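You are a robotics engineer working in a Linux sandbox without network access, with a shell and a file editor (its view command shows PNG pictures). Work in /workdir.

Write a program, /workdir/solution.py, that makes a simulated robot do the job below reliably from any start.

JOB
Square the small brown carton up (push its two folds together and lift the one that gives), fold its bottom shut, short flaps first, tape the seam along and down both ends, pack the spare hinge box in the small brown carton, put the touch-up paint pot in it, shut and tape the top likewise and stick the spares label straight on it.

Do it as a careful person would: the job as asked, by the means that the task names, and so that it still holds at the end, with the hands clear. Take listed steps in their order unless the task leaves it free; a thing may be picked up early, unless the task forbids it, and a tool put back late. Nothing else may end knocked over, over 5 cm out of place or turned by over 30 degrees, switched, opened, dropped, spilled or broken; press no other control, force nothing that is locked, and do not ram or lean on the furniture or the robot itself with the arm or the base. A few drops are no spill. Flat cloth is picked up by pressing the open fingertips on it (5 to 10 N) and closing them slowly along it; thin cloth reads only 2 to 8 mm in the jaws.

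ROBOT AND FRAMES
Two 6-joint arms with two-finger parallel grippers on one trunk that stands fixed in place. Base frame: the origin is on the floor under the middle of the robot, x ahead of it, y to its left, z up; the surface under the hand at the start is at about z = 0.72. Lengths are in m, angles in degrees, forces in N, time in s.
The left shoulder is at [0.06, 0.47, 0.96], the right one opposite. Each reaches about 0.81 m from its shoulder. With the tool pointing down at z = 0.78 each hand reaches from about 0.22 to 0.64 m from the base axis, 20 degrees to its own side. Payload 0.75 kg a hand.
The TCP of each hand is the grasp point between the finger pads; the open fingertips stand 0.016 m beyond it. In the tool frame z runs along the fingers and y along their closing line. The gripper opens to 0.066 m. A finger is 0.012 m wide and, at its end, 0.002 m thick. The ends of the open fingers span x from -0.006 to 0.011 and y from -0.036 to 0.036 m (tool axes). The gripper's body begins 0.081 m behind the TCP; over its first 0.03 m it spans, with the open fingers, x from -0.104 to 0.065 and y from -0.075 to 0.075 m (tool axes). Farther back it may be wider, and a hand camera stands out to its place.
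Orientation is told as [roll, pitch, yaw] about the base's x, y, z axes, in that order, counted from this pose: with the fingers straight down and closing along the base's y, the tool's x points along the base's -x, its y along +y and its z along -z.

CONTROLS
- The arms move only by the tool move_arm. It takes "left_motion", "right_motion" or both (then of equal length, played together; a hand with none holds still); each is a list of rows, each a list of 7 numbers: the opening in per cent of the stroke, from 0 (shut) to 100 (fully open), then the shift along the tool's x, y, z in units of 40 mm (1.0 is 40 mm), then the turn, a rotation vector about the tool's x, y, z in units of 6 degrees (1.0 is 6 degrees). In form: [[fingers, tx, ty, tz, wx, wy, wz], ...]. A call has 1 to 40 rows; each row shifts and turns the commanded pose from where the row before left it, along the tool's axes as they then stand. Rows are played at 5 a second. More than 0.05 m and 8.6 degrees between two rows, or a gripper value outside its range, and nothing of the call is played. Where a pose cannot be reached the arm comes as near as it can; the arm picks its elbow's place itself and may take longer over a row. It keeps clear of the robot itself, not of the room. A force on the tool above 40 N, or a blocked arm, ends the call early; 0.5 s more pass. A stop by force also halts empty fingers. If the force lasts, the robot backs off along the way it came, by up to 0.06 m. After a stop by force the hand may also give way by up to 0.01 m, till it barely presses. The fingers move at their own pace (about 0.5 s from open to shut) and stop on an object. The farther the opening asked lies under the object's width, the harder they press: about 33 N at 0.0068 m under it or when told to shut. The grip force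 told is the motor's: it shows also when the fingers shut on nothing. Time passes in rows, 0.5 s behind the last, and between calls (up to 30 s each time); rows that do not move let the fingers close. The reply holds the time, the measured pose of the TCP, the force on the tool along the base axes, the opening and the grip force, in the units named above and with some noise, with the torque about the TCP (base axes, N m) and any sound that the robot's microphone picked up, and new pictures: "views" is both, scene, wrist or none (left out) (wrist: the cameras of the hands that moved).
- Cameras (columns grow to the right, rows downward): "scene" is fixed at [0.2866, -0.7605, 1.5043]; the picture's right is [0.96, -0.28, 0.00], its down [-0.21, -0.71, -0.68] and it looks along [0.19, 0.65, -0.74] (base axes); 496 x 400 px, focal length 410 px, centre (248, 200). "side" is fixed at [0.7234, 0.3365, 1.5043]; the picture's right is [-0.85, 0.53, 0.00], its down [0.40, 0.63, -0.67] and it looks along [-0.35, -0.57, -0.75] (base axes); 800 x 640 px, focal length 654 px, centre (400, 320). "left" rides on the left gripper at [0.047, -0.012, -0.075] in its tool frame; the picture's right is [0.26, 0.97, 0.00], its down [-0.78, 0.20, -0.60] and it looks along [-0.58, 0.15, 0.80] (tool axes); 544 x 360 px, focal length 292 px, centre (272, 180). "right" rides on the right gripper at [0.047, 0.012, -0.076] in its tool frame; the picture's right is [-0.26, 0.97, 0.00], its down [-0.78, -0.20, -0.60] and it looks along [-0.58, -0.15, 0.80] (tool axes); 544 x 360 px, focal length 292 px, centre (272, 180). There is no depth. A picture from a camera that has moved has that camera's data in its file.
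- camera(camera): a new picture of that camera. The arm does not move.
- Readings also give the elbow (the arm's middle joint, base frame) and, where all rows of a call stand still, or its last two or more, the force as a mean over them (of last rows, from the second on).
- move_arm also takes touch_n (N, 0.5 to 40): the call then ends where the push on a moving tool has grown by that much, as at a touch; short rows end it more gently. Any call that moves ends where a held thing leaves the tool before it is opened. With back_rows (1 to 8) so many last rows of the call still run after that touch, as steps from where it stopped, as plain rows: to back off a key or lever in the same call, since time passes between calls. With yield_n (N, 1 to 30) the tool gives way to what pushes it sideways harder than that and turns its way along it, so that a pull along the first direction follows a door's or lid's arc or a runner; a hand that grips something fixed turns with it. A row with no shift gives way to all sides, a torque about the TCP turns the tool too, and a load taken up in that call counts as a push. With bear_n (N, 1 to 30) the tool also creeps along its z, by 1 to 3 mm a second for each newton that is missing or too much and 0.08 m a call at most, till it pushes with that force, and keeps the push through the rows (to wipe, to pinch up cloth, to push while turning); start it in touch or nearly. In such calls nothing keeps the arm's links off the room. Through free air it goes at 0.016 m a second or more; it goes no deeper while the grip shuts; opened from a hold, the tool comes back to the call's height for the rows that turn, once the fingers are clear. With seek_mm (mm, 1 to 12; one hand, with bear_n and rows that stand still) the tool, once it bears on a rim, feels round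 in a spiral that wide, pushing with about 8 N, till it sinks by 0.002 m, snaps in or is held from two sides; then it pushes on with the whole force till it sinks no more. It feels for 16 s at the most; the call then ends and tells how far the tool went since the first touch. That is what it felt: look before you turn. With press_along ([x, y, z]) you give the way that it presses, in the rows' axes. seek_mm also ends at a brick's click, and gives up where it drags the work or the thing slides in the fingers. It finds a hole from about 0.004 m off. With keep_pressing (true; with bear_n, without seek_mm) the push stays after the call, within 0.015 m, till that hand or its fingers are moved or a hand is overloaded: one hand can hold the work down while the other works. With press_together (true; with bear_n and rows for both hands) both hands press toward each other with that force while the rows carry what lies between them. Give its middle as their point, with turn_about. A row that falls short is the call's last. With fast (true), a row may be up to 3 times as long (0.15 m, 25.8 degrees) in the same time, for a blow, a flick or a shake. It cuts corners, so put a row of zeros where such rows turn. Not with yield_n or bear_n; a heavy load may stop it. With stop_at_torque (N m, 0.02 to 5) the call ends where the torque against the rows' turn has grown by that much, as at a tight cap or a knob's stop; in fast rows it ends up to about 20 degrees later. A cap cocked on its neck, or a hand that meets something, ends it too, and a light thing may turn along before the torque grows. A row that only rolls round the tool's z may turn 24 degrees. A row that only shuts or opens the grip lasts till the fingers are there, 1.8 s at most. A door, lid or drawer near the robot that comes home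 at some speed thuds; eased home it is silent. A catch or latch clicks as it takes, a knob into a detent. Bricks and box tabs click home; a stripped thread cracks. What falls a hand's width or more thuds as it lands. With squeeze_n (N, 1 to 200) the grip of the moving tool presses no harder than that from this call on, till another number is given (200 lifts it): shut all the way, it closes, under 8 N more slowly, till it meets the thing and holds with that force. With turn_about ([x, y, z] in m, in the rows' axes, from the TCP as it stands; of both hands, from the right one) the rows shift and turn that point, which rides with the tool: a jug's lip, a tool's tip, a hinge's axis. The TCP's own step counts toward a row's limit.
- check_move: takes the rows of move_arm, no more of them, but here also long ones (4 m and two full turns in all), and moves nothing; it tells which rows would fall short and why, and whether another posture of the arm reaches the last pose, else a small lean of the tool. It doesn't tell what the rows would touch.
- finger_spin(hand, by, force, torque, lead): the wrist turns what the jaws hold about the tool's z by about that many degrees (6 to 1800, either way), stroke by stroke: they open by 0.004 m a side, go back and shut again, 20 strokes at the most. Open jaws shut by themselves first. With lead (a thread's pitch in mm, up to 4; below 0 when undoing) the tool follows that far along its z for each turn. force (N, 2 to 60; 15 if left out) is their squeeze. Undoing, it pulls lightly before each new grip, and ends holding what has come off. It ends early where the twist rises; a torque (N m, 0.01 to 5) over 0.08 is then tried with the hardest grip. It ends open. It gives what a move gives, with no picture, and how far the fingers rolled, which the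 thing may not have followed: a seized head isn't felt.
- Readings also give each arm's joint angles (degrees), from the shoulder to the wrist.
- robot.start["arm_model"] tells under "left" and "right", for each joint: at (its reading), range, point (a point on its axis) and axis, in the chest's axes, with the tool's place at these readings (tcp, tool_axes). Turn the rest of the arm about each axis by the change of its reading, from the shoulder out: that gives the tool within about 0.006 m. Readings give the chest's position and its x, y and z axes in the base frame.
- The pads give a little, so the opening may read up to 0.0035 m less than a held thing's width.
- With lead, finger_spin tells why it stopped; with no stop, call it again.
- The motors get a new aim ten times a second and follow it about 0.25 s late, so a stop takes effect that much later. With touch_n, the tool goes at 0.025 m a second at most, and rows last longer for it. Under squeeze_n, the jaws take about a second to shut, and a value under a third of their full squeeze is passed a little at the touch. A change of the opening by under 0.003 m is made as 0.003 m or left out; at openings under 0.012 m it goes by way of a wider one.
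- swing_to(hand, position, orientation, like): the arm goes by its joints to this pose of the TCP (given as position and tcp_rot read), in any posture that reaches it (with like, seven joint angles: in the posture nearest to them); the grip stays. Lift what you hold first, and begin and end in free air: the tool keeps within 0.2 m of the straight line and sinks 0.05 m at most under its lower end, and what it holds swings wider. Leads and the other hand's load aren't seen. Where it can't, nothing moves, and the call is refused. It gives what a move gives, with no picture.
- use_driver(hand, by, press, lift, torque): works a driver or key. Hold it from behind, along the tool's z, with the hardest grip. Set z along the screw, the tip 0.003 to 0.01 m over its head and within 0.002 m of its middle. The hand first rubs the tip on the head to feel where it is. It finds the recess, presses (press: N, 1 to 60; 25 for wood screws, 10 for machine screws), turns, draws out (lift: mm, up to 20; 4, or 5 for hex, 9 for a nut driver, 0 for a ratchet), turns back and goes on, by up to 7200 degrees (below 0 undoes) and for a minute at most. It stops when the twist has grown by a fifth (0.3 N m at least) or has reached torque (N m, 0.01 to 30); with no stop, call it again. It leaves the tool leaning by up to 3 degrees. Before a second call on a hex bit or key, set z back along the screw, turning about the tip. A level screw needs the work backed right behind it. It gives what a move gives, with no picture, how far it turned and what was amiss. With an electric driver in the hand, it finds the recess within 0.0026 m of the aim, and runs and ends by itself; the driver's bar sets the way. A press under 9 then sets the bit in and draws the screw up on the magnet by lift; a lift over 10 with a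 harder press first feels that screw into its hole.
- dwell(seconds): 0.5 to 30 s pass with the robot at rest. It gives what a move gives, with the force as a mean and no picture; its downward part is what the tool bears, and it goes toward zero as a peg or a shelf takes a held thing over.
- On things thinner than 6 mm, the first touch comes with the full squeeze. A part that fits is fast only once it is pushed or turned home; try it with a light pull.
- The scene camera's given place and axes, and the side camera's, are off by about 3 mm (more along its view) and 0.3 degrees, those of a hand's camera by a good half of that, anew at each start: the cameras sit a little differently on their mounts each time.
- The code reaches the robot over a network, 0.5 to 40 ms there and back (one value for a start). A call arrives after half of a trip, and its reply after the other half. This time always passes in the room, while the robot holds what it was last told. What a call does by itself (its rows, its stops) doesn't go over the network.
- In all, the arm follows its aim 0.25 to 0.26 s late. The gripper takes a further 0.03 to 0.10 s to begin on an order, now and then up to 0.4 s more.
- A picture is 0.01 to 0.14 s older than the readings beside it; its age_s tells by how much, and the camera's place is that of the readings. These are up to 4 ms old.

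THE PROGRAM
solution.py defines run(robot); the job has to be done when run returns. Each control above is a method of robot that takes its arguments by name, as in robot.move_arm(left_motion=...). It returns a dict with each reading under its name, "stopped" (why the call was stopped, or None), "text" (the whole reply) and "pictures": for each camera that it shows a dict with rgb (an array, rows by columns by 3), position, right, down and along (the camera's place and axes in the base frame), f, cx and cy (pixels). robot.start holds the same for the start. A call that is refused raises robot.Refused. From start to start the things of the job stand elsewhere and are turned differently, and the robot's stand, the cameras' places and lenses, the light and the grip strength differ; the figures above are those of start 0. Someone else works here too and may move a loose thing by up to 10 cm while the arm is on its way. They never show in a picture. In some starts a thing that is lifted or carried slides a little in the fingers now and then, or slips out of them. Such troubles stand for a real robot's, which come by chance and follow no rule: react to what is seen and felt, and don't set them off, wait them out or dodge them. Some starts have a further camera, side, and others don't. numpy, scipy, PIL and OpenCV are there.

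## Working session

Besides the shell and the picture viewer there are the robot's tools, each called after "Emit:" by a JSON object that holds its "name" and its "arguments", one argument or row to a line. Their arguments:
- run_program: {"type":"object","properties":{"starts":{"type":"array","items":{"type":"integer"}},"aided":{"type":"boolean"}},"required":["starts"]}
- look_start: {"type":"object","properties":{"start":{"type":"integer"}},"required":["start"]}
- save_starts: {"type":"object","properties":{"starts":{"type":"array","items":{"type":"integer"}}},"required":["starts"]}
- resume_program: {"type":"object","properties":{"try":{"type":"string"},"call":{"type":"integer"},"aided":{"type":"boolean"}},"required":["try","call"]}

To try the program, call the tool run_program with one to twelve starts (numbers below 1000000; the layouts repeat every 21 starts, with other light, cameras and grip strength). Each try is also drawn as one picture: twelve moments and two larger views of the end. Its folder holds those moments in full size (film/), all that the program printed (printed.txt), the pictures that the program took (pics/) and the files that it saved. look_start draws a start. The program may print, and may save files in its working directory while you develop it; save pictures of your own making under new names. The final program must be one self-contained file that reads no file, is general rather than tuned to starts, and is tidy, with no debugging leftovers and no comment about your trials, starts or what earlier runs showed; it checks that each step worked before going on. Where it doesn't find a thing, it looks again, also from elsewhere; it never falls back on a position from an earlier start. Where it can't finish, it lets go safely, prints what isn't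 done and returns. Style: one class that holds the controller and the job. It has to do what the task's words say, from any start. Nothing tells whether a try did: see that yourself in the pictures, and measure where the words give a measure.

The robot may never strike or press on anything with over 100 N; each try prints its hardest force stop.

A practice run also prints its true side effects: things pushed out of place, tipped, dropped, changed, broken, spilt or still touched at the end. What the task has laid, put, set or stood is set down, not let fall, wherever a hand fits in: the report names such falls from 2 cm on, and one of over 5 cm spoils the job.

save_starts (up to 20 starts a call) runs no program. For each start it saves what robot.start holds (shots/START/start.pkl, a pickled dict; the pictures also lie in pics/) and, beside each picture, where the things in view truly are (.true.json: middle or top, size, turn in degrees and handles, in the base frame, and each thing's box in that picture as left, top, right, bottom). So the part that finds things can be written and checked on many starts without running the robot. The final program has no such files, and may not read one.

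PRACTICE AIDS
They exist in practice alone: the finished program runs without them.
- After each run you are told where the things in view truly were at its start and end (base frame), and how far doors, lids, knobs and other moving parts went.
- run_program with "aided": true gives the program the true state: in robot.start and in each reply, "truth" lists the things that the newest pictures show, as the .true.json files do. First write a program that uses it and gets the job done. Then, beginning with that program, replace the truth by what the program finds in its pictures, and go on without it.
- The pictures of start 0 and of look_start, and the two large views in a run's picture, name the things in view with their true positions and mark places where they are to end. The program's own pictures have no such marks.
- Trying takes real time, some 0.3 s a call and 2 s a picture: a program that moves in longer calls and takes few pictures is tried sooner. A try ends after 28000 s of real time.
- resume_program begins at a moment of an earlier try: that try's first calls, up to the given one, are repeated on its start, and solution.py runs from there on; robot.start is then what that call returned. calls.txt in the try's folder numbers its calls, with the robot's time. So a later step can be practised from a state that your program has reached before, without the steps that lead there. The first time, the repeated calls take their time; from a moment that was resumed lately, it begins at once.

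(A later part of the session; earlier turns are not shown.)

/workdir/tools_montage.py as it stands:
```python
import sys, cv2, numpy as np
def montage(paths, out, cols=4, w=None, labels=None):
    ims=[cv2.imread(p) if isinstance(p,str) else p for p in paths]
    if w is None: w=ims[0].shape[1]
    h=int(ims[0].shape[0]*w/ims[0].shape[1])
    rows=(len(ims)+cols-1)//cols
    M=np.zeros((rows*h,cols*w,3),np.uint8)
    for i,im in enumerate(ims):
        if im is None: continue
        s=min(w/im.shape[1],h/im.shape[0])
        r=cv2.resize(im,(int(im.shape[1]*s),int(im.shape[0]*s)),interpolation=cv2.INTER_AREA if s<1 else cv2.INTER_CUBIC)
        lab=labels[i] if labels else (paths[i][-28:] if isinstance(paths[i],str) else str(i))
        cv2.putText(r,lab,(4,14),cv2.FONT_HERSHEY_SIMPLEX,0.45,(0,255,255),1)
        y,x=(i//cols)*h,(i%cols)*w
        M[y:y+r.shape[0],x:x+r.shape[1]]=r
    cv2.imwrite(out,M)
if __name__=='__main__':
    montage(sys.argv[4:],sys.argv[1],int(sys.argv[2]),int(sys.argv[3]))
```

View /workdir/tmp/m3.png

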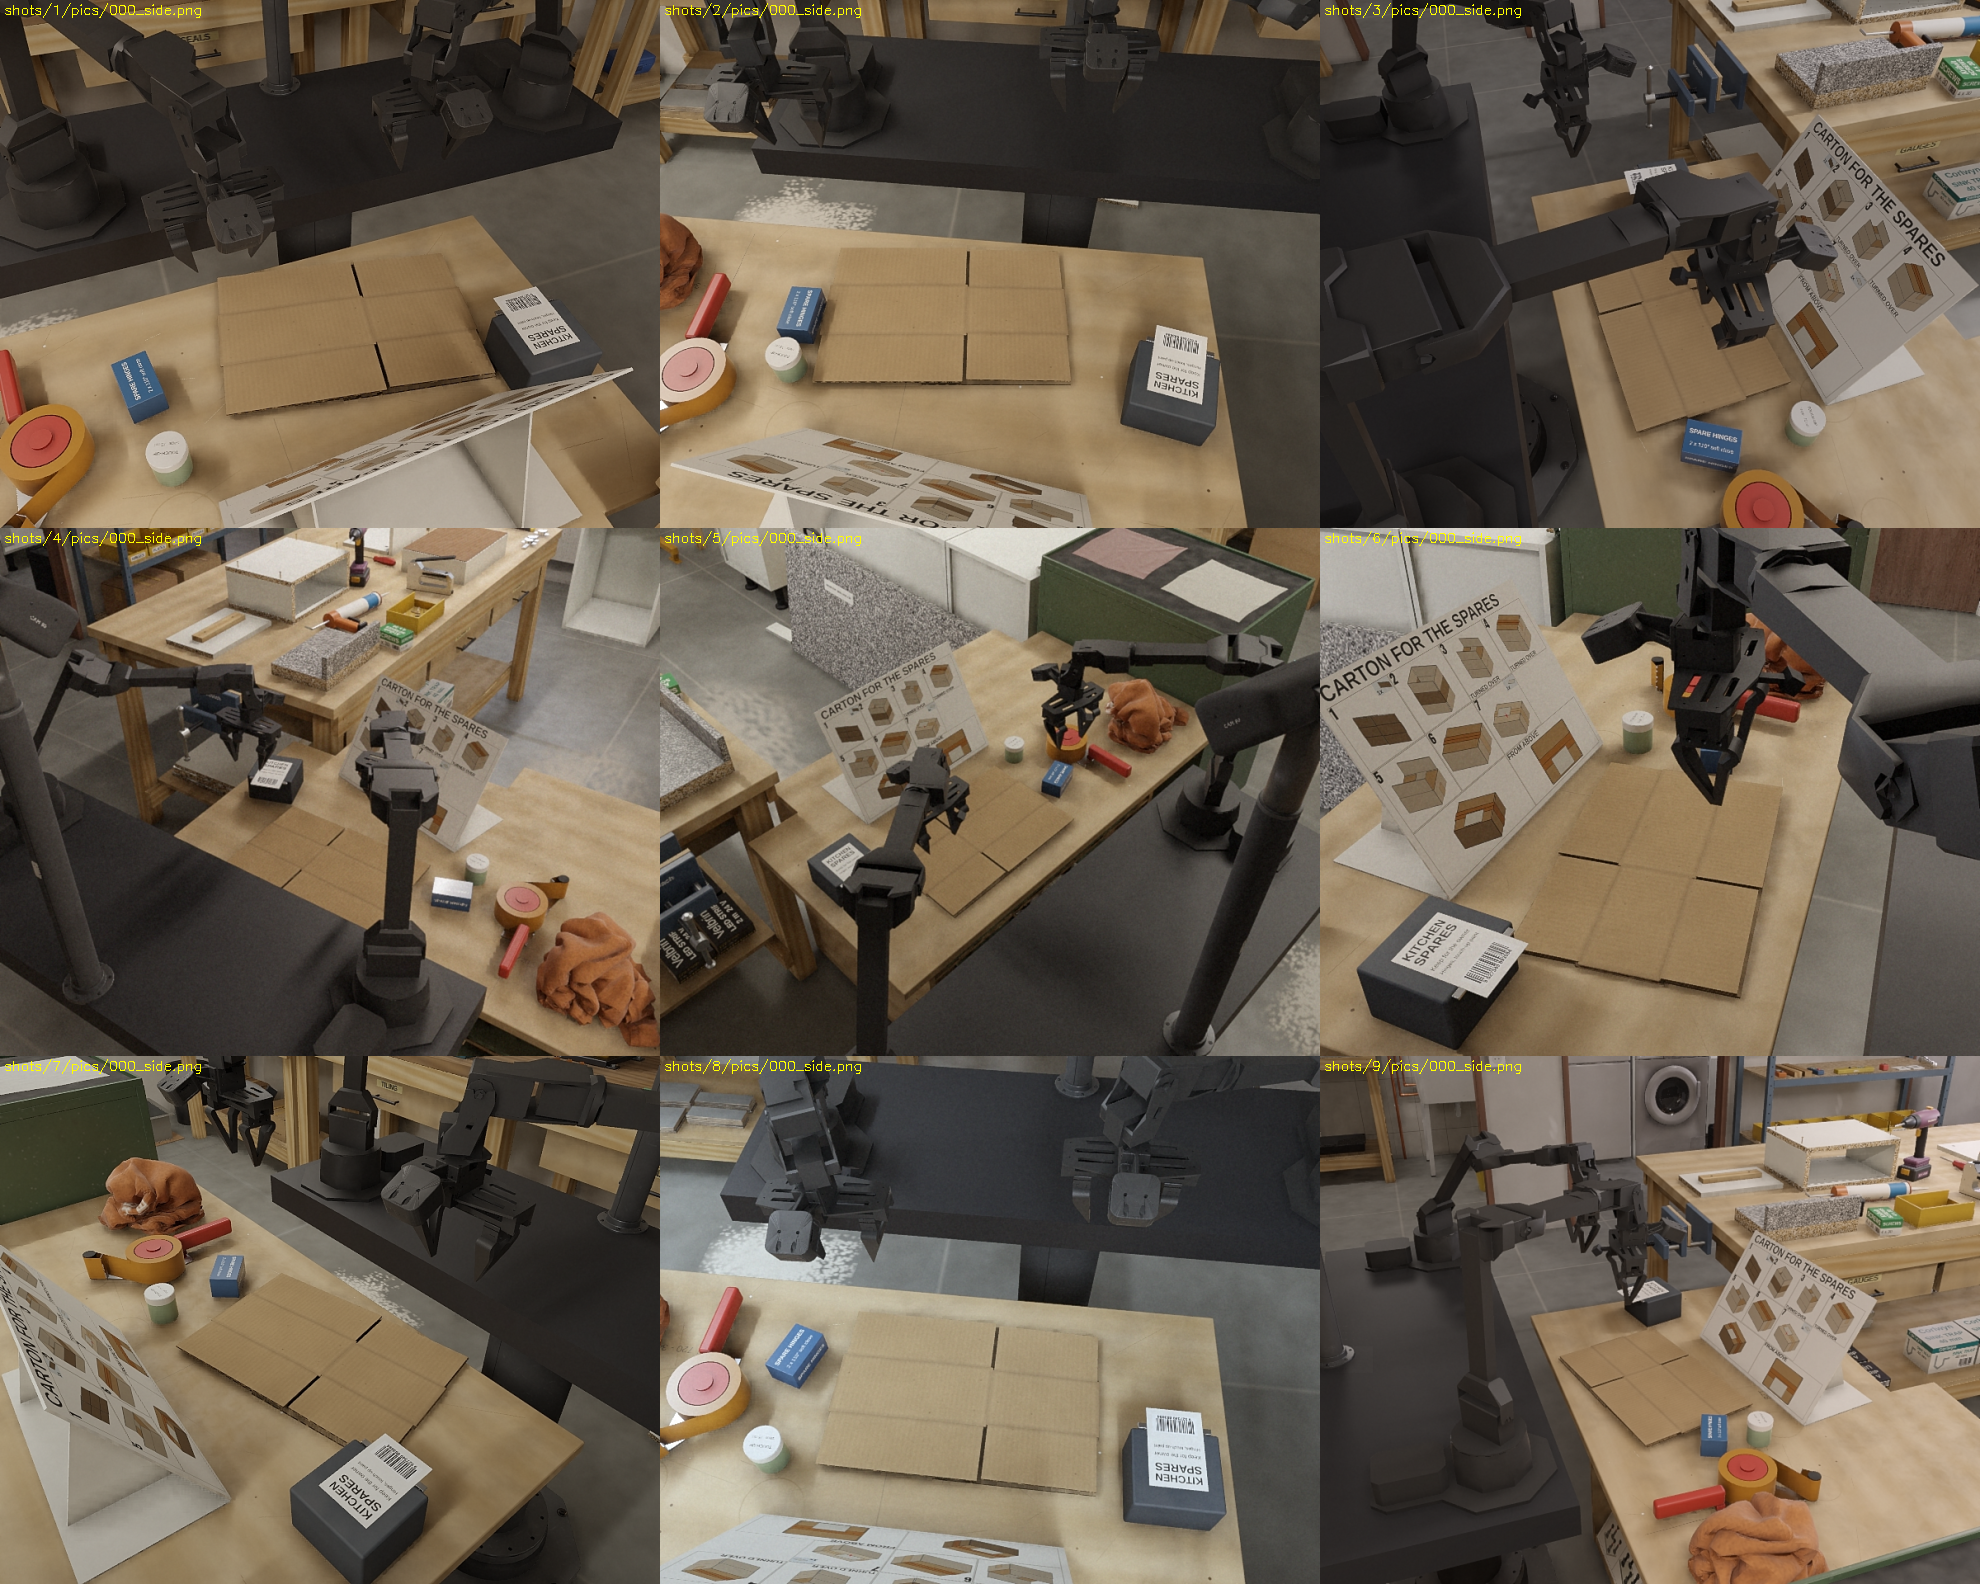

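```bash
cd /workdir; mkdir -p dev; cat > dev/lib0.py <<'E'
import numpy as np, cv2, pickle, time
from scipy.spatial.transform import Rotation as Rot
R0=np.diag([-1.,1.,-1.])
def rpy2R(rpy): return Rot.from_euler('xyz',rpy,degrees=True).as_matrix()@R0
def R2rpy(R): return Rot.from_matrix(R@R0.T).as_euler('xyz',degrees=True)
def unit(v):
    v=np.asarray(v,float); return v/np.linalg.norm(v)
def rotv(v): return Rot.from_rotvec(np.asarray(v,float)).as_matrix()
def rot(axis,deg): return rotv(unit(axis)*np.radians(deg))
def logR(R): return Rot.from_matrix(R).as_rotvec()
def frame(z,y=None,x=None):
    z=unit(z)
    if y is not None:
        y=np.asarray(y,float); y=unit(y-z*(y@z)); x=np.cross(y,z)
    else:
        x=np.asarray(x,float); x=unit(x-z*(x@z)); y=np.cross(z,x)
    return np.column_stack([x,y,z])
class Ctl:
    def __init__(s,robot):
        s.r=robot; s.last=robot.start
        s.cmd={h:s.pose(h) for h in('left','right')}
        s.grip={h:100. for h in s.cmd}
    def pose(s,h): return np.array(s.last[h+'_position']),rpy2R(s.last[h+'_tcp_rot'])
    def rows(s,h,p,R,n=None,grip=None,v=0.04,w=8.):
        p0,Rc=s.cmd[h]
        p=np.asarray(p,float)
        rv=logR(Rc.T@R)
        if n is None: n=max(1,int(np.ceil(max(np.linalg.norm(p-p0)/v,np.degrees(np.linalg.norm(rv))/w))))
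        if grip is not None: s.grip[h]=grip
        out=[];Rk=Rc
        for i in range(n):
            out.append([s.grip[h],*(Rk.T@(p-p0)/n/0.04),*(np.degrees(rv)/n/6)])
            Rk=Rk@rotv(rv/n)
        s.cmd[h]=(p,R)
        return [[float(x) for x in r] for r in out]
    def go(s,h,p,R,n=None,grip=None,v=0.04,w=8.,**kw):
        rows=s.rows(h,p,R,n,grip,v,w)
        for i in range(0,len(rows),40):
            s.last=s.r.move_arm(**{h+'_motion':rows[i:i+40]},**kw)
        return s.last
    def rep(s,h,tag=''):
        p,R=s.pose(h); pc,Rc=s.cmd[h]
        print(tag,h,'t',s.last['time_s'],'p',p.round(4),'err',((p-pc)*1000).round(1),'rot',np.degrees(logR(R@Rc.T)).round(1),'F',s.last[h+'_wrist_force'],'q',s.last[h+'_joint angles'],'stop',s.last['stopped'])
E
cat dev/lib0.py > solution.py; cat >> solution.py <<'E'
def run(robot):
    c=Ctl(robot)
    print([k for k in dir(robot) if not k.startswith('_')])
    print(robot.start.get('truth'))
    h='right'
    c.go(h,[0.5,-0.25,0.95],frame([0.5,0,-0.5],y=[0,1,0])); c.rep(h); print(c.last['text'])
    robot.camera(camera=h)
    c.go(h,[0.60,-0.22,0.90],frame([0.6,0,-0.7],y=[0,1,0])); c.rep(h)
    robot.camera(camera=h)
    c.go(h,[0.58,-0.22,0.85],frame([0.4,0,-0.7],y=[0,1,0])); c.rep(h)
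    robot.camera(camera=h)
    c.go(h,[0.45,-0.5,0.95],frame([0,0,-1],y=[0,1,0])); c.rep(h)
    for i in range(3):
        c.go(h,*c.cmd[h]); c.rep(h)
    c.go(h,[0.40,-0.6,0.90],frame([-0.3,0,-1],y=[0,1,0])); c.rep(h)
    robot.camera(camera=h)
    c.go(h,[0.53,-0.58,0.83],frame([-0.3,0,-1],y=[0,1,0])); c.rep(h)
    robot.camera(camera=h)
    c.go(h,[0.53,-0.52,0.83],rot([0,0,1],-80)@frame([-0.,0,-1],y=[0,1,0])); c.rep(h)
    robot.camera(camera=h)
    c.go(h,[0.53,-0.52,0.90],rot([0,0,1],0)@frame([-0.,0,-1],y=[0,1,0])); c.rep(h)
    c.go(h,[0.53,-0.66,0.83],rot([0,0,1],80)@frame([-0.,0,-1],y=[0,1,0])); c.rep(h)
    robot.camera(camera=h)
    h='left'
    c.go(h,[0.42,0.10,0.85],frame([0,0,-1],y=[0,1,0])); c.rep(h)
    robot.camera(camera=h)
    c.go(h,[0.42,0.18,0.83],rot([0,0,1],-80)@frame([0.3,0,-1],y=[0,1,0])); c.rep(h)
    r=robot.camera(camera=h); print(r.keys()); print(r['text'])
    r=robot.check_move(left_motion=[[100,0,0,10,0,0,0]]); print(r)
E
```

```text
(no output)
```

Emit:
{"name": "run_program", "arguments": {
  "starts": [0],
  "aided": true
}}

```text
start 0: the program ran to its end; ended at 24 s after 24 calls; force stops 0; side effects: none; picture: runs/002_start0/film.png
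truly, at the start (base frame, m): small brown carton middle [0.407, -0.115, 0.722], turned -96.0 degrees; spare hinge box middle [0.418, -0.448, 0.741], turned 14.0 degrees; small brown carton inside top [0.363, -0.11, 0.808], turned -96.0 degrees; touch-up paint pot middle [0.558, -0.436, 0.748], turned -112.0 degrees; spares label middle [0.467, 0.099, 0.795], turned -81.0 degrees; small brown carton left bottom flap middle [0.322, -0.07, 0.729], turned to 0.0 degrees (shut 90.0, open 0.0); small brown carton front bottom flap middle [0.314, -0.105, 0.722], turned to 0.0 degrees (shut 90.0, open 0.0); small brown carton left wall middle [0.411, -0.08, 0.729], turned to 2.0 degrees (shut 90.0, open 0.0); small brown carton back wall middle [0.389, -0.284, 0.732], turned to 178.0 degrees (shut 90.0, open 0.0); small brown carton right wall middle [0.385, -0.319, 0.725], turned to 2.0 degrees (shut 90.0, open 0.0); small brown carton back bottom flap middle [0.296, -0.274, 0.732], turned to 0.0 degrees (shut 90.0, open 0.0); small brown carton right bottom flap middle [0.296, -0.309, 0.725], turned to -0.0 degrees (shut 90.0, open 0.0); label feeder middle [0.493, 0.104, 0.757], turned -81.0 degrees; small brown carton back top flap middle [0.482, -0.294, 0.732], turned to 0.0 degrees (shut 90.0, open 0.0); small brown carton left top flap middle [0.5, -0.089, 0.729], turned to 0.0 degrees (shut 90.0, open 0.0); small brown carton front top flap middle [0.501, -0.125, 0.722], turned to 0.0 degrees (shut 90.0, open 0.0)
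truly, at the end (base frame, m): small brown carton middle [0.407, -0.115, 0.722], turned -96.0 degrees; spare hinge box middle [0.418, -0.448, 0.741], turned 14.0 degrees; small brown carton inside top [0.363, -0.11, 0.808], turned -96.0 degrees; touch-up paint pot middle [0.558, -0.436, 0.748], turned -112.0 degrees; spares label middle [0.467, 0.099, 0.795], turned -81.0 degrees; red tape gun middle [0.461, -0.593, 0.749], turned -10.0 degrees; label feeder middle [0.493, 0.104, 0.757], turned -81.0 degrees; orange t-shirt middle [0.377, -0.797, 0.764], its own corners (two of the hem, then the upper outer ends) [[0.283, -0.805, 0.723], [0.387, -0.779, 0.722], [0.296, -0.926, 0.732], [0.308, -0.738, 0.721]], the middle of its top edge [0.487, -0.829, 0.725], 12% lying open; small brown carton left wall middle [0.411, -0.08, 0.729], turned to 2.0 degrees (shut 90.0, open 0.0); small brown carton left bottom flap middle [0.322, -0.07, 0.729], turned to 0.0 degrees (shut 90.0, open 0.0); small brown carton left top flap middle [0.5, -0.089, 0.729], turned to 0.0 degrees (shut 90.0, open 0.0); vice handle middle [0.593, 0.44, 0.777], turned to 0.0 degrees (shut 0.0, open 4900.0); small brown carton front bottom flap middle [0.314, -0.105, 0.722], turned to 0.0 degrees (shut 90.0, open 0.0); small brown carton front top flap middle [0.501, -0.125, 0.722], turned to 0.0 degrees (shut 90.0, open 0.0); small brown carton right top flap middle [0.475, -0.328, 0.725], turned to -0.0 degrees (shut 90.0, open 0.0); small brown carton back top flap middle [0.482, -0.294, 0.732], turned to 0.0 degrees (shut 90.0, open 0.0)
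truly, parts that move: small brown carton left bottom flap turns from 90 (shut) to 0 (open) degrees: 0 at the start, 0 to 0 on the way, 0 at the end; small brown carton front bottom flap turns from 90 (shut) to 0 (open) degrees: 0 at the start, 0 to 0 on the way, 0 at the end; small brown carton left wall turns from 90 (shut) to 0 (open) degrees: 2 at the start, 2 to 2 on the way, 2 at the end; small brown carton back wall turns from 90 (shut) to 0 (open) degrees: 178 at the start, 178 to 178 on the way, 178 at the end; small brown carton right wall turns from 90 (shut) to 0 (open) degrees: 2 at the start, 2 to 2 on the way, 2 at the end; small brown carton back bottom flap turns from 90 (shut) to 0 (open) degrees: 0 at the start, 0 to 0 on the way, 0 at the end; small brown carton right bottom flap turns from 90 (shut) to 0 (open) degrees: -0 at the start, -0 to -0 on the way, -0 at the end; small brown carton back top flap turns from 90 (shut) to 0 (open) degrees: 0 at the start, 0 to 0 on the way, 0 at the end
 {'name': 'red tape gun', 'centre': [0.461, -0.593, 0.749], 'size': [0.307, 0.125, 0.058], 'yaw': -10.0, 'tilt': 0, 'foot_top_z': [0.72, 0.778], 'handles': [[0.366, -0.594, 0.749]]}, {'name': 'label feeder', 'centre': [0.493, 0.104, 0.757], 'size': [0.12, 0.118, 0.075], 'yaw': -81.0, 'tilt': 0, 'foot_top_z': [0.72, 0.795]}, {'name': 'orange t-shirt', 'centre': [0.377, -0.797, 0.764], 'corners': [[0.44, -0.722, 0.781], [0.287, -0.726, 0.723], [0.312, -0.945, 0.727], [0.461, -0.898, 0.722]], 'top_z': 0.864, 'own_corners': [[0.283, -0.805, 0.723], [0.387, -0.779, 0.722], [0.296, -0.926, 0.732], [0.308, -0.738, 0.721]], 'lies_open': 0.12, 'neck': [0.487, -0.829, 0.725]}, {'name': 'small brown carton left wall', 'centre': [0.411, -0.08, 0.729], 'moves': 'turns', 'axis':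 [-0.99, 0.11, 0.0], 'pivot': [0.402, -0.164, 0.73], 'now': 2.0, 'shut_open': [90.0, 0.0]}, {'name': 'small brown carton left bottom flap', 'centre': [0.322, -0.07, 0.729], 'handles': [[0.284, -0.094, 0.73]], 'moves': 'turns', 'axis': [-0.11, -0.99, 0.03], 'pivot': [0.365, -0.075, 0.729], 'now': 0.0, 'shut_open': [90.0, 0.0]}, {'name': 'small brown carton left top flap', 'centre': [0.5, -0.089, 0.729], 'handles': [[0.535, -0.093, 0.729]], 'moves': 'turns', 'axis': [0.11, 0.99, -0.03], 'pivot': [0.458, -0.085, 0.729], 'now': 0.0, 'shut_open': [90.0, 0.0]}, {'name': 'vice handle', 'centre': [0.593, 0.44, 0.777], 'handles': [[0.567, 0.44, 0.825]], 'moves': 'turns', 'axis': [1.0, 0.0, 0.0], 'pivot': [0.6, 0.44, 0.777], 'now': 0.0, 'shut_open': [0.0, 4900.0]}, {'name': 'small brown carton front bottom flap', 'centre': [0.314, -0.105, 0.722], 'handles': [[0.284, -0.062, 0.722]], 'moves': 'turns', 'axis': [0.11, 0.99, 0.0], 'pivot': [0.357, -0.109, 0.722], 'now': 0.0, 'shut_open': [90.0, 0.0]}, {'name': 'small brown carton front top flap', 'centre': [0.501, -0.125, 0.722], 'handles': [[0.535, -0.128, 0.722]], 'moves': 'turns', 'axis': [-0.11, -0.99, 0.0], 'pivot': [0.458, -0.12, 0.722], 'now': 0.0, 'shut_open': [90.0, 0.0]}, {'name': 'small brown carton right top flap', 'centre': [0.475, -0.328, 0.725], 'handles': [[0.509, -0.332, 0.725]], 'moves': 'turns', 'axis': [-0.11, -0.99, 0.03], 'pivot': [0.432, -0.324, 0.725], 'now': -0.0, 'shut_open': [90.0, 0.0]}, {'name': 'small brown carton back top flap', 'centre': [0.482, -0.294, 0.732], 'handles': [[0.517, -0.297, 0.732]], 'moves': 'turns', 'axis': [0.11, 0.99, 0.0], 'pivot': [0.44, -0.289, 0.732], 'now': 0.0, 'shut_open': [90.0, 0.0]}], 'pictures': {}}
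```

```bash
cd /workdir; ls runs/002_start0 runs/002_start0/pics runs/002_start0/film; cut -c1-260 runs/002_start0/printed.txt | head -70; cat runs/002_start0/calls.txt | cut -c1-200 | head -30
```

```text
runs/002_start0:
calls.txt
film
film.png
pics
printed.txt
solution.py

runs/002_start0/film:
00_0s.png
01_0s.png
02_6s.png
03_6s.png
04_6s.png
05_14s.png
06_14s.png
07_19s.png
08_19s.png
09_19s.png
10_24s.png
11_24s.png

runs/002_start0/pics:
000_left.json
000_left.png
000_right.json
000_right.png
000_scene.json
000_scene.png
000_side.json
000_side.png
002_right.json
002_right.png
004_right.json
004_right.png
006_right.json
006_right.png
013_right.json
013_right.png
015_right.json
015_right.png
018_right.json
018_right.png
022_right.json
022_right.png
024_left.json
024_left.png
026_left.json
026_left.png
['Refused', 'start']
[{'name': 'small brown carton', 'centre': [0.407, -0.115, 0.722], 'size': [0.24, 0.101, 0.004], 'yaw': -96.0, 'tilt': 0, 'foot_top_z': [0.72, 0.723]}, {'name': 'spare hinge box', 'centre': [0.418, -0.448, 0.741], 'size': [0.085, 0.052, 0.042], 'yaw': 14.0, 'ti
 right t 1.8 p [ 0.4997 -0.2515  0.9536] err [-0.3 -1.5  3.6] rot [ 0.2  0.2 -0.5] F [-0.9, -1.7, 1.7] q [36.2, 10.0, 0.0, 109.9, -51.5, 32.4, 74.7] stop None
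time_s: 1.8
left_position: [0.2873, -0.0053, 0.9428]
left_tcp_rot: [0.9, 0.4, -0.2]
left_wrist_force: [0.5, -1.6, 0.6]
left_torque: [0.04, 0.07, -0.03]
left_opening: 0.066
left_gripper_force: 0.1
left_joint angles: [64.5, 37.8, 0.0, 55.6, 0.0, 87.6, 64.2]
left_elbow: [0.16, 0.2621, 1.1611]
right_position: [0.4997, -0.2515, 0.9536]
right_tcp_rot: [0.3, -44.8, -0.7]
right_wrist_force: [-0.9, -1.7, 1.7]
right_torque: [-0.07, 0.1, -0.13]
right_opening: 0.066
right_gripper_force: 0.1
right_joint angles: [36.2, 10.0, 0.0, 109.9, -51.5, 32.4, 74.7]
right_elbow: [0.149, -0.4049, 1.2451]
right joints allow a turn about the tool's z of: [100.0, -250.0]
chest position: [-0.0, 0.0001, 0.9599]
chest axes: [[1.0, 0.0, 0.0], [0.0, 1.0, 0.0], [0.0, 0.0, 1.0]]
 right t 3.1 p [ 0.596  -0.2187  0.9024] err [-4.   1.3  2.4] rot [-0.2  0.1  0.2] F [-8.6, -5.8, 0.2] q [31.7, 31.5, 0.0, 84.3, -37.5, 34.0, 57.3] stop None
 right t 4.0 p [ 0.5792 -0.2188  0.8519] err [-0.8  1.2  1.9] rot [-0.3  0.1  0.4] F [-9.0, -4.7, 0.2] q [30.9, 36.2, 0.0, 81.8, -24.1, 38.5, 46.3] stop None
 right t 6.3 p [ 0.4483 -0.4969  0.9403] err [-1.7  3.1 -9.7] rot [ 0.5  1.2 -0.1] F [1.6, -0.1, -4.9] q [-4.2, 10.4, 0.0, 100.0, 0.5, 70.9, -4.2] stop None
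 right t 7.1 p [ 0.4481 -0.4969  0.9406] err [-1.9  3.1 -9.4] rot [ 0.5  1.2 -0.1] F [3.0, -0.4, -3.8] q [-4.2, 10.3, 0.0, 100.0, 0.5, 71.0, -4.3] stop None
 right t 7.8 p [ 0.4482 -0.4969  0.9408] err [-1.8  3.1 -9.2] rot [ 0.5  1.2 -0.1] F [2.3, 0.5, -5.2] q [-4.2, 10.3, 0.0, 100.0, 0.5, 71.0, -4.3] stop None
 right t 8.5 p [ 0.4484 -0.4967  0.9406] err [-1.6  3.3 -9.4] rot [ 0.5  1.2 -0.1] F [1.9, -0.2, -3.7] q [-4.2, 10.3, 0.0, 100.0, 0.5, 71.0, -4.3] stop None
 right t 9.8 p [ 0.4005 -0.5957  0.8983] err [ 0.5  4.3 -1.7] rot [ 0.7 -0.4  0. ] F [-7.1, 2.8, -0.7] q [-17.9, 18.1, 0.0, 99.0, -4.4, 78.7, -16.6] stop None
 right t 11.1 p [ 0.5274 -0.5774  0.8296] err [-2.6  2.6 -0.4] rot [0.7 0.1 0.3] F [-10.0, 1.5, 0.2] q [-11.8, 45.6, 0.0, 65.2, -2.9, 85.9, -11.6] stop None
 right t 13.9 p [ 0.529  -0.5175  0.8199] err [ -1.    2.5 -10.1] rot [0.7 1.2 0.4] F [10.9, -0.7, -4.4] q [-6.0, 34.4, 0.0, 86.6, 0.7, 60.3, 73.2] stop None
 right t 16.6 p [ 0.5283 -0.5171  0.8857] err [ -1.7   2.9 -14.3] rot [ 0.8  1.8 -0.3] F [1.8, 0.1, -5.0] q [-6.0, 29.0, 0.0, 82.1, 0.6, 70.8, -6.0] stop None
 right t 19.3 p [ 0.5289 -0.6554  0.8288] err [-1.1  4.6 -1.2] rot [ 0.9  0.3 -0.3] F [-9.2, 2.6, 1.3] q [-21.8, 38.9, 0.0, 76.3, 0.7, 65.4, -101.9] stop None
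 left t 20.8 p [0.4209 0.0987 0.8583] err [ 0.9 -1.3  8.3] rot [-0.5 -0.1  0.4] F [0.8, -0.5, 2.8] q [45.7, 38.6, 0.0, 70.7, 0.3, 70.3, 45.9] stop None
 left t 23.6 p [0.4181 0.1788 0.8244] err [-1.9 -1.2 -5.6] rot [ 0.3  0.8 -0.2] F [7.9, -5.1, -3.2] q [33.8, 26.5, 0.0, 101.7, 18.3, 42.4, -58.9] stop None
dict_keys(['stopped', 'text', 'taken', 'truth', 'pictures'])
taken
{'stopped': None, 'text': 'left hand would fall short: row 1 (row 1: joint 2 at its end (1 is at the shoulder); short by 0.127 m and 0.0 degrees; no clear posture reaches the last pose from here)', 'left hand would fall short': 'row 1 (row 1: joint 2 at its en
1 1.8 s move_arm
2 1.8 s camera
3 3.1 s move_arm
4 3.1 s camera
5 4.0 s move_arm
6 4.0 s camera
7 6.3 s move_arm
8 7.1 s move_arm
9 7.8 s move_arm
10 8.5 s move_arm
11 9.8 s move_arm
12 9.8 s camera
13 11.1 s move_arm
14 11.1 s camera
15 13.9 s move_arm
16 13.9 s camera
17 16.6 s move_arm
18 19.3 s move_arm
19 19.3 s camera
20 20.8 s move_arm
21 20.8 s camera
22 23.6 s move_arm
23 23.6 s camera
24 23.6 s check_move
```

```bash
cd /workdir; P=runs/002_start0/pics; python3 tools_montage.py tmp/m.png 2 900 $P/004_right.png $P/006_right.png $P/013_right.png $P/015_right.png $P/018_right.png $P/022_right.png $P/024_left.png $P/026_left.png
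```

```text
(no output)
```

View /workdir/tmp/m.png

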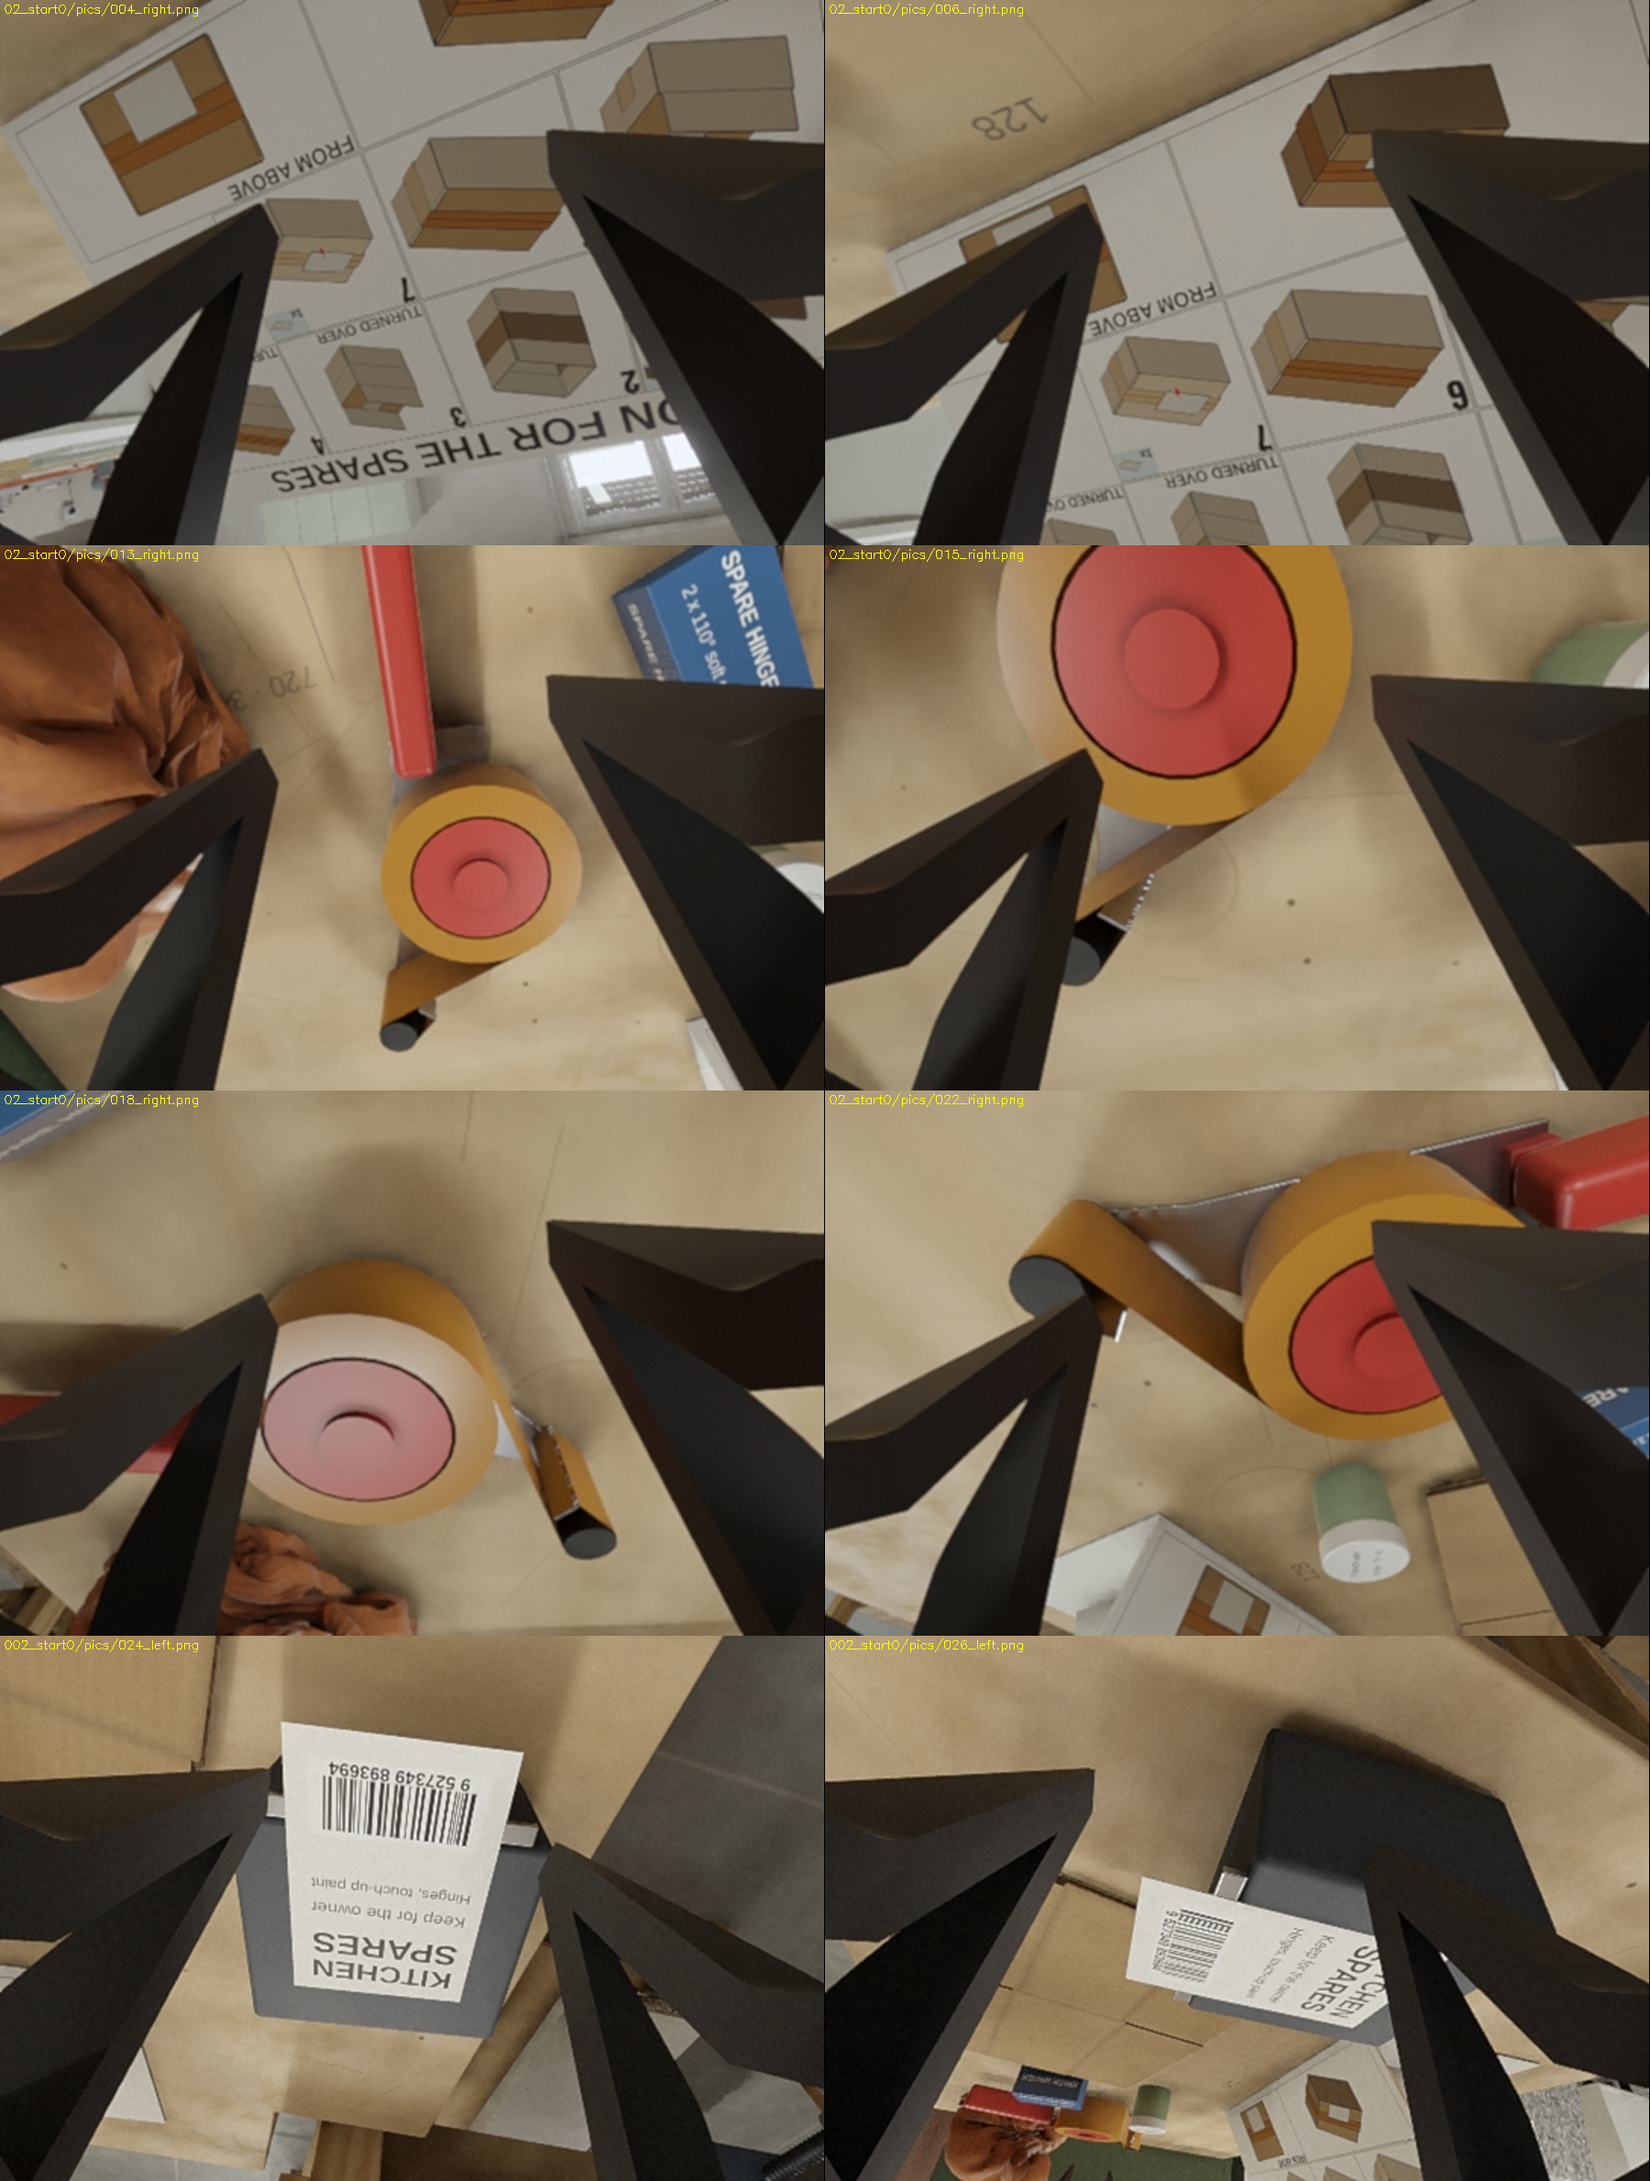

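```bash
cd /workdir; python3 - <<'E'
import json,pickle,glob
for i in (12,14,18,5,8,17):
    T={}
    for f in glob.glob(f'/workdir/shots/{i}/pics/*.true.json'):
        for t in json.load(open(f))['things']: T[t['name']]=t
    if i in (14,17):
      for k,t in sorted(T.items()):
        t.pop('box',0); t.pop('moves',0); t.pop('shut_open',0); t.pop('name')
        print(i,k.replace('small brown carton','C'),json.dumps(t,separators=(',',':')))
E
python3 - <<'E'
import cv2,numpy as np
im=cv2.imread('/workdir/shots/6/pics/000_side.png')
src=np.float32([[-35,197],[217,72],[343,262],[160,447]])
im2=cv2.imread('/workdir/runs/002_start0/pics/002_right.png')
a=cv2.warpPerspective(im,cv2.getPerspectiveTransform(src,np.float32([[0,0],[900,0],[900,700],[0,700]])),(900,700),flags=cv2.INTER_CUBIC)
cv2.imwrite('/workdir/tmp/m.png',a)
E
```

```text
14 label feeder {"centre":[0.52,0.11,0.757],"size":[0.12,0.118,0.075],"yaw":-90.0,"tilt":0,"foot_top_z":[0.72,0.795]}
14 C {"centre":[0.41,-0.105,0.722],"size":[0.24,0.101,0.004],"yaw":-90.0,"tilt":0,"foot_top_z":[0.72,0.723]}
14 C back bottom flap {"centre":[0.316,-0.275,0.732],"handles":[[0.281,-0.314,0.732]],"axis":[0.0,-1.0,0.0],"pivot":[0.359,-0.275,0.732],"now":0.0}
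14 C back top flap {"centre":[0.504,-0.275,0.732],"handles":[[0.539,-0.275,0.732]],"axis":[0.0,1.0,0.0],"pivot":[0.461,-0.275,0.732],"now":0.0}
14 C back wall {"centre":[0.41,-0.275,0.732],"axis":[-1.0,0.0,0.0],"pivot":[0.41,-0.395,0.73],"now":178.0}
14 C front bottom flap {"centre":[0.316,-0.105,0.722],"handles":[[0.281,-0.066,0.722]],"axis":[0.0,1.0,0.0],"pivot":[0.359,-0.105,0.722],"now":0.0}
14 C front top flap {"centre":[0.504,-0.105,0.722],"handles":[[0.539,-0.105,0.722]],"axis":[0.0,-1.0,0.0],"pivot":[0.461,-0.105,0.722],"now":0.0}
14 C inside {"top":[0.365,-0.105,0.808],"size":[0.228,0.158],"yaw":-90.0}
14 C left bottom flap {"centre":[0.32,-0.07,0.729],"handles":[[0.285,-0.097,0.73]],"axis":[0.0,-1.0,0.03],"pivot":[0.363,-0.07,0.729],"now":0.0}
14 C left top flap {"centre":[0.5,-0.07,0.729],"handles":[[0.535,-0.07,0.729]],"axis":[0.0,1.0,-0.03],"pivot":[0.457,-0.07,0.729],"now":0.0}
14 C left wall {"centre":[0.41,-0.07,0.729],"axis":[-1.0,0.0,0.0],"pivot":[0.41,-0.155,0.73],"now":2.0}
14 C right bottom flap {"centre":[0.32,-0.31,0.725],"handles":[[0.285,-0.283,0.724]],"axis":[0.0,1.0,-0.03],"pivot":[0.363,-0.31,0.725],"now":-0.0}
14 C right wall {"centre":[0.41,-0.31,0.725],"axis":[-1.0,0.0,0.0],"pivot":[0.41,-0.225,0.723],"now":2.0}
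14 spare hinge box {"centre":[0.418,-0.447,0.741],"size":[0.085,0.052,0.042],"yaw":26.0,"tilt":0,"foot_top_z":[0.72,0.762]}
14 spares label {"centre":[0.494,0.11,0.795],"size":[0.076,0.114,0.0],"yaw":-90.0,"tilt":0,"foot_top_z":[0.794,0.796]}
14 touch-up paint pot {"centre":[0.54,-0.46,0.748],"size":[0.051,0.051,0.056],"yaw":-90.0,"tilt":0,"foot_top_z":[0.72,0.776]}
17 carton leaflet {"centre":[0.77,-0.19,0.853],"size":[0.42,0.193,0.265],"yaw":-90.0,"tilt":0,"foot_top_z":[0.72,0.985]}
17 red tape gun {"centre":[0.471,-0.537,0.749],"size":[0.307,0.125,0.058],"yaw":0.0,"tilt":0,"foot_top_z":[0.72,0.778],"handles":[[0.377,-0.554,0.749]]}
17 C {"centre":[0.46,-0.055,0.722],"size":[0.24,0.101,0.004],"yaw":-90.0,"tilt":0,"foot_top_z":[0.72,0.723]}
17 C back bottom flap {"centre":[0.366,-0.225,0.732],"handles":[[0.331,-0.264,0.732]],"axis":[0.0,-1.0,0.0],"pivot":[0.409,-0.225,0.732],"now":0.0}
17 C back top flap {"centre":[0.554,-0.225,0.732],"handles":[[0.589,-0.225,0.732]],"axis":[0.0,1.0,0.0],"pivot":[0.511,-0.225,0.732],"now":0.0}
17 C back wall {"centre":[0.46,-0.225,0.732],"axis":[-1.0,0.0,0.0],"pivot":[0.46,-0.345,0.73],"now":178.0}
17 C front bottom flap {"centre":[0.366,-0.055,0.722],"handles":[[0.331,-0.016,0.722]],"axis":[0.0,1.0,0.0],"pivot":[0.409,-0.055,0.722],"now":0.0}
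17 C inside {"top":[0.415,-0.055,0.808],"size":[0.228,0.158],"yaw":-90.0}
17 C left bottom flap {"centre":[0.37,-0.02,0.729],"handles":[[0.335,-0.047,0.73]],"axis":[0.0,-1.0,0.03],"pivot":[0.413,-0.02,0.729],"now":0.0}
17 C left wall {"centre":[0.46,-0.02,0.729],"axis":[-1.0,0.0,0.0],"pivot":[0.46,-0.105,0.73],"now":2.0}
17 C right bottom flap {"centre":[0.37,-0.26,0.725],"handles":[[0.335,-0.233,0.724]],"axis":[0.0,1.0,-0.03],"pivot":[0.413,-0.26,0.725],"now":-0.0}
17 C right top flap {"centre":[0.55,-0.26,0.725],"handles":[[0.585,-0.26,0.725]],"axis":[0.0,-1.0,0.03],"pivot":[0.507,-0.26,0.725],"now":-0.0}
17 C right wall {"centre":[0.46,-0.26,0.725],"axis":[-1.0,0.0,0.0],"pivot":[0.46,-0.175,0.723],"now":2.0}
17 spare hinge box {"centre":[0.455,-0.417,0.741],"size":[0.085,0.052,0.042],"yaw":-151.0,"tilt":0,"foot_top_z":[0.72,0.762]}
17 spares label {"centre":[0.544,0.16,0.795],"size":[0.076,0.114,0.0],"yaw":-90.0,"tilt":0,"foot_top_z":[0.794,0.796]}
17 touch-up paint pot {"centre":[0.59,-0.41,0.748],"size":[0.051,0.051,0.056],"yaw":-90.0,"tilt":0,"foot_top_z":[0.72,0.776]}
```

View /workdir/tmp/m.png

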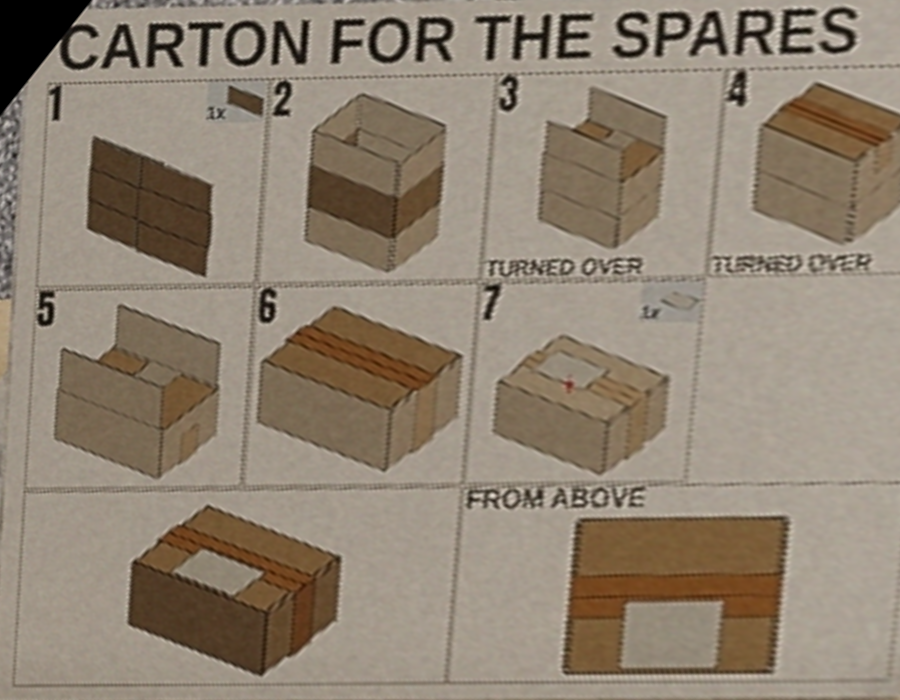

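```bash
cd /workdir; cat > tmp/k.py <<'E'
import pickle,numpy as np,sys
sys.path.insert(0,'dev')
from lib0 import *
np.set_printoptions(precision=4,suppress=True,linewidth=160)
for st in (0,7):
  d=pickle.load(open(f'shots/{st}/start.pkl','rb'))
  for h in('left','right'):
    m=d['arm_model'][h]
    P=np.array(m['point']);A=np.array(m['axis']);t=np.array(m['tcp']);R=np.array(m['tool_axes']).T
    for j in range(7):
        if j==2: continue
        Q=rot(A[j],-m['at'][j]); c=P[j].copy()
        for k in range(j+1,7): P[k]=c+Q@(P[k]-c); A[k]=Q@A[k]
        t=c+Q@(t-c); R=Q@R
    print(h); print(np.hstack([P,A])); print(t,R.ravel())
E
python3 tmp/k.py
```

```text
left
[[ 0.06    0.47   -0.048   0.      0.     -1.    ]
 [ 0.06    0.47    0.     -0.      1.      0.    ]
 [ 0.06    0.47    0.      0.      0.      0.    ]
 [ 0.1196  0.47    0.3    -0.      1.      0.    ]
 [ 0.1196  0.47    0.5    -0.     -0.     -0.9999]
 [ 0.1196  0.47    0.6    -0.0001  1.     -0.    ]
 [ 0.1196  0.47    0.7047 -0.0001 -0.     -1.    ]]
[0.1195 0.47   0.7997] [ 1.      0.0006 -0.0007 -0.0006  1.      0.      0.0007 -0.      1.    ]
right
[[ 0.06   -0.47   -0.048   0.      0.      1.    ]
 [ 0.06   -0.47    0.      0.      1.      0.    ]
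 [ 0.06   -0.47    0.      0.      0.      0.    ]
 [ 0.1195 -0.47    0.3     0.      1.     -0.    ]
 [ 0.1195 -0.47    0.5    -0.0001 -0.      1.    ]
 [ 0.1195 -0.47    0.6     0.0001  1.      0.    ]
 [ 0.1195 -0.47    0.7047 -0.0001 -0.0001  1.    ]]
[ 0.1194 -0.47    0.7997] [ 1.     -0.0006 -0.0009  0.0007  1.     -0.0001  0.0009  0.      1.    ]
left
[[ 0.06    0.47   -0.048   0.      0.     -1.    ]
 [ 0.06    0.47    0.      0.      1.      0.    ]
 [ 0.06    0.47    0.      0.      0.      0.    ]
 [ 0.1195  0.47    0.3     0.      1.      0.    ]
 [ 0.1195  0.47    0.5    -0.      0.     -1.    ]
 [ 0.1195  0.47    0.6    -0.      1.     -0.    ]
 [ 0.1196  0.47    0.7048  0.      0.     -1.    ]]
[0.1196 0.47   0.7998] [ 1.      0.0006 -0.0008 -0.0007  1.     -0.      0.0009  0.0001  1.    ]
right
[[ 0.06   -0.47   -0.0481  0.      0.      1.    ]
 [ 0.06   -0.47   -0.      0.      1.      0.    ]
 [ 0.06   -0.47   -0.      0.      0.      0.    ]
 [ 0.1196 -0.47    0.3     0.      1.     -0.    ]
 [ 0.1195 -0.47    0.4999 -0.     -0.0001  1.    ]
 [ 0.1196 -0.47    0.6     0.      1.      0.    ]
 [ 0.1196 -0.47    0.7047 -0.0001 -0.0001  1.    ]]
[ 0.1196 -0.47    0.7997] [ 1.     -0.0007 -0.0009  0.0006  1.     -0.0001  0.0009  0.0001  1.    ]
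```

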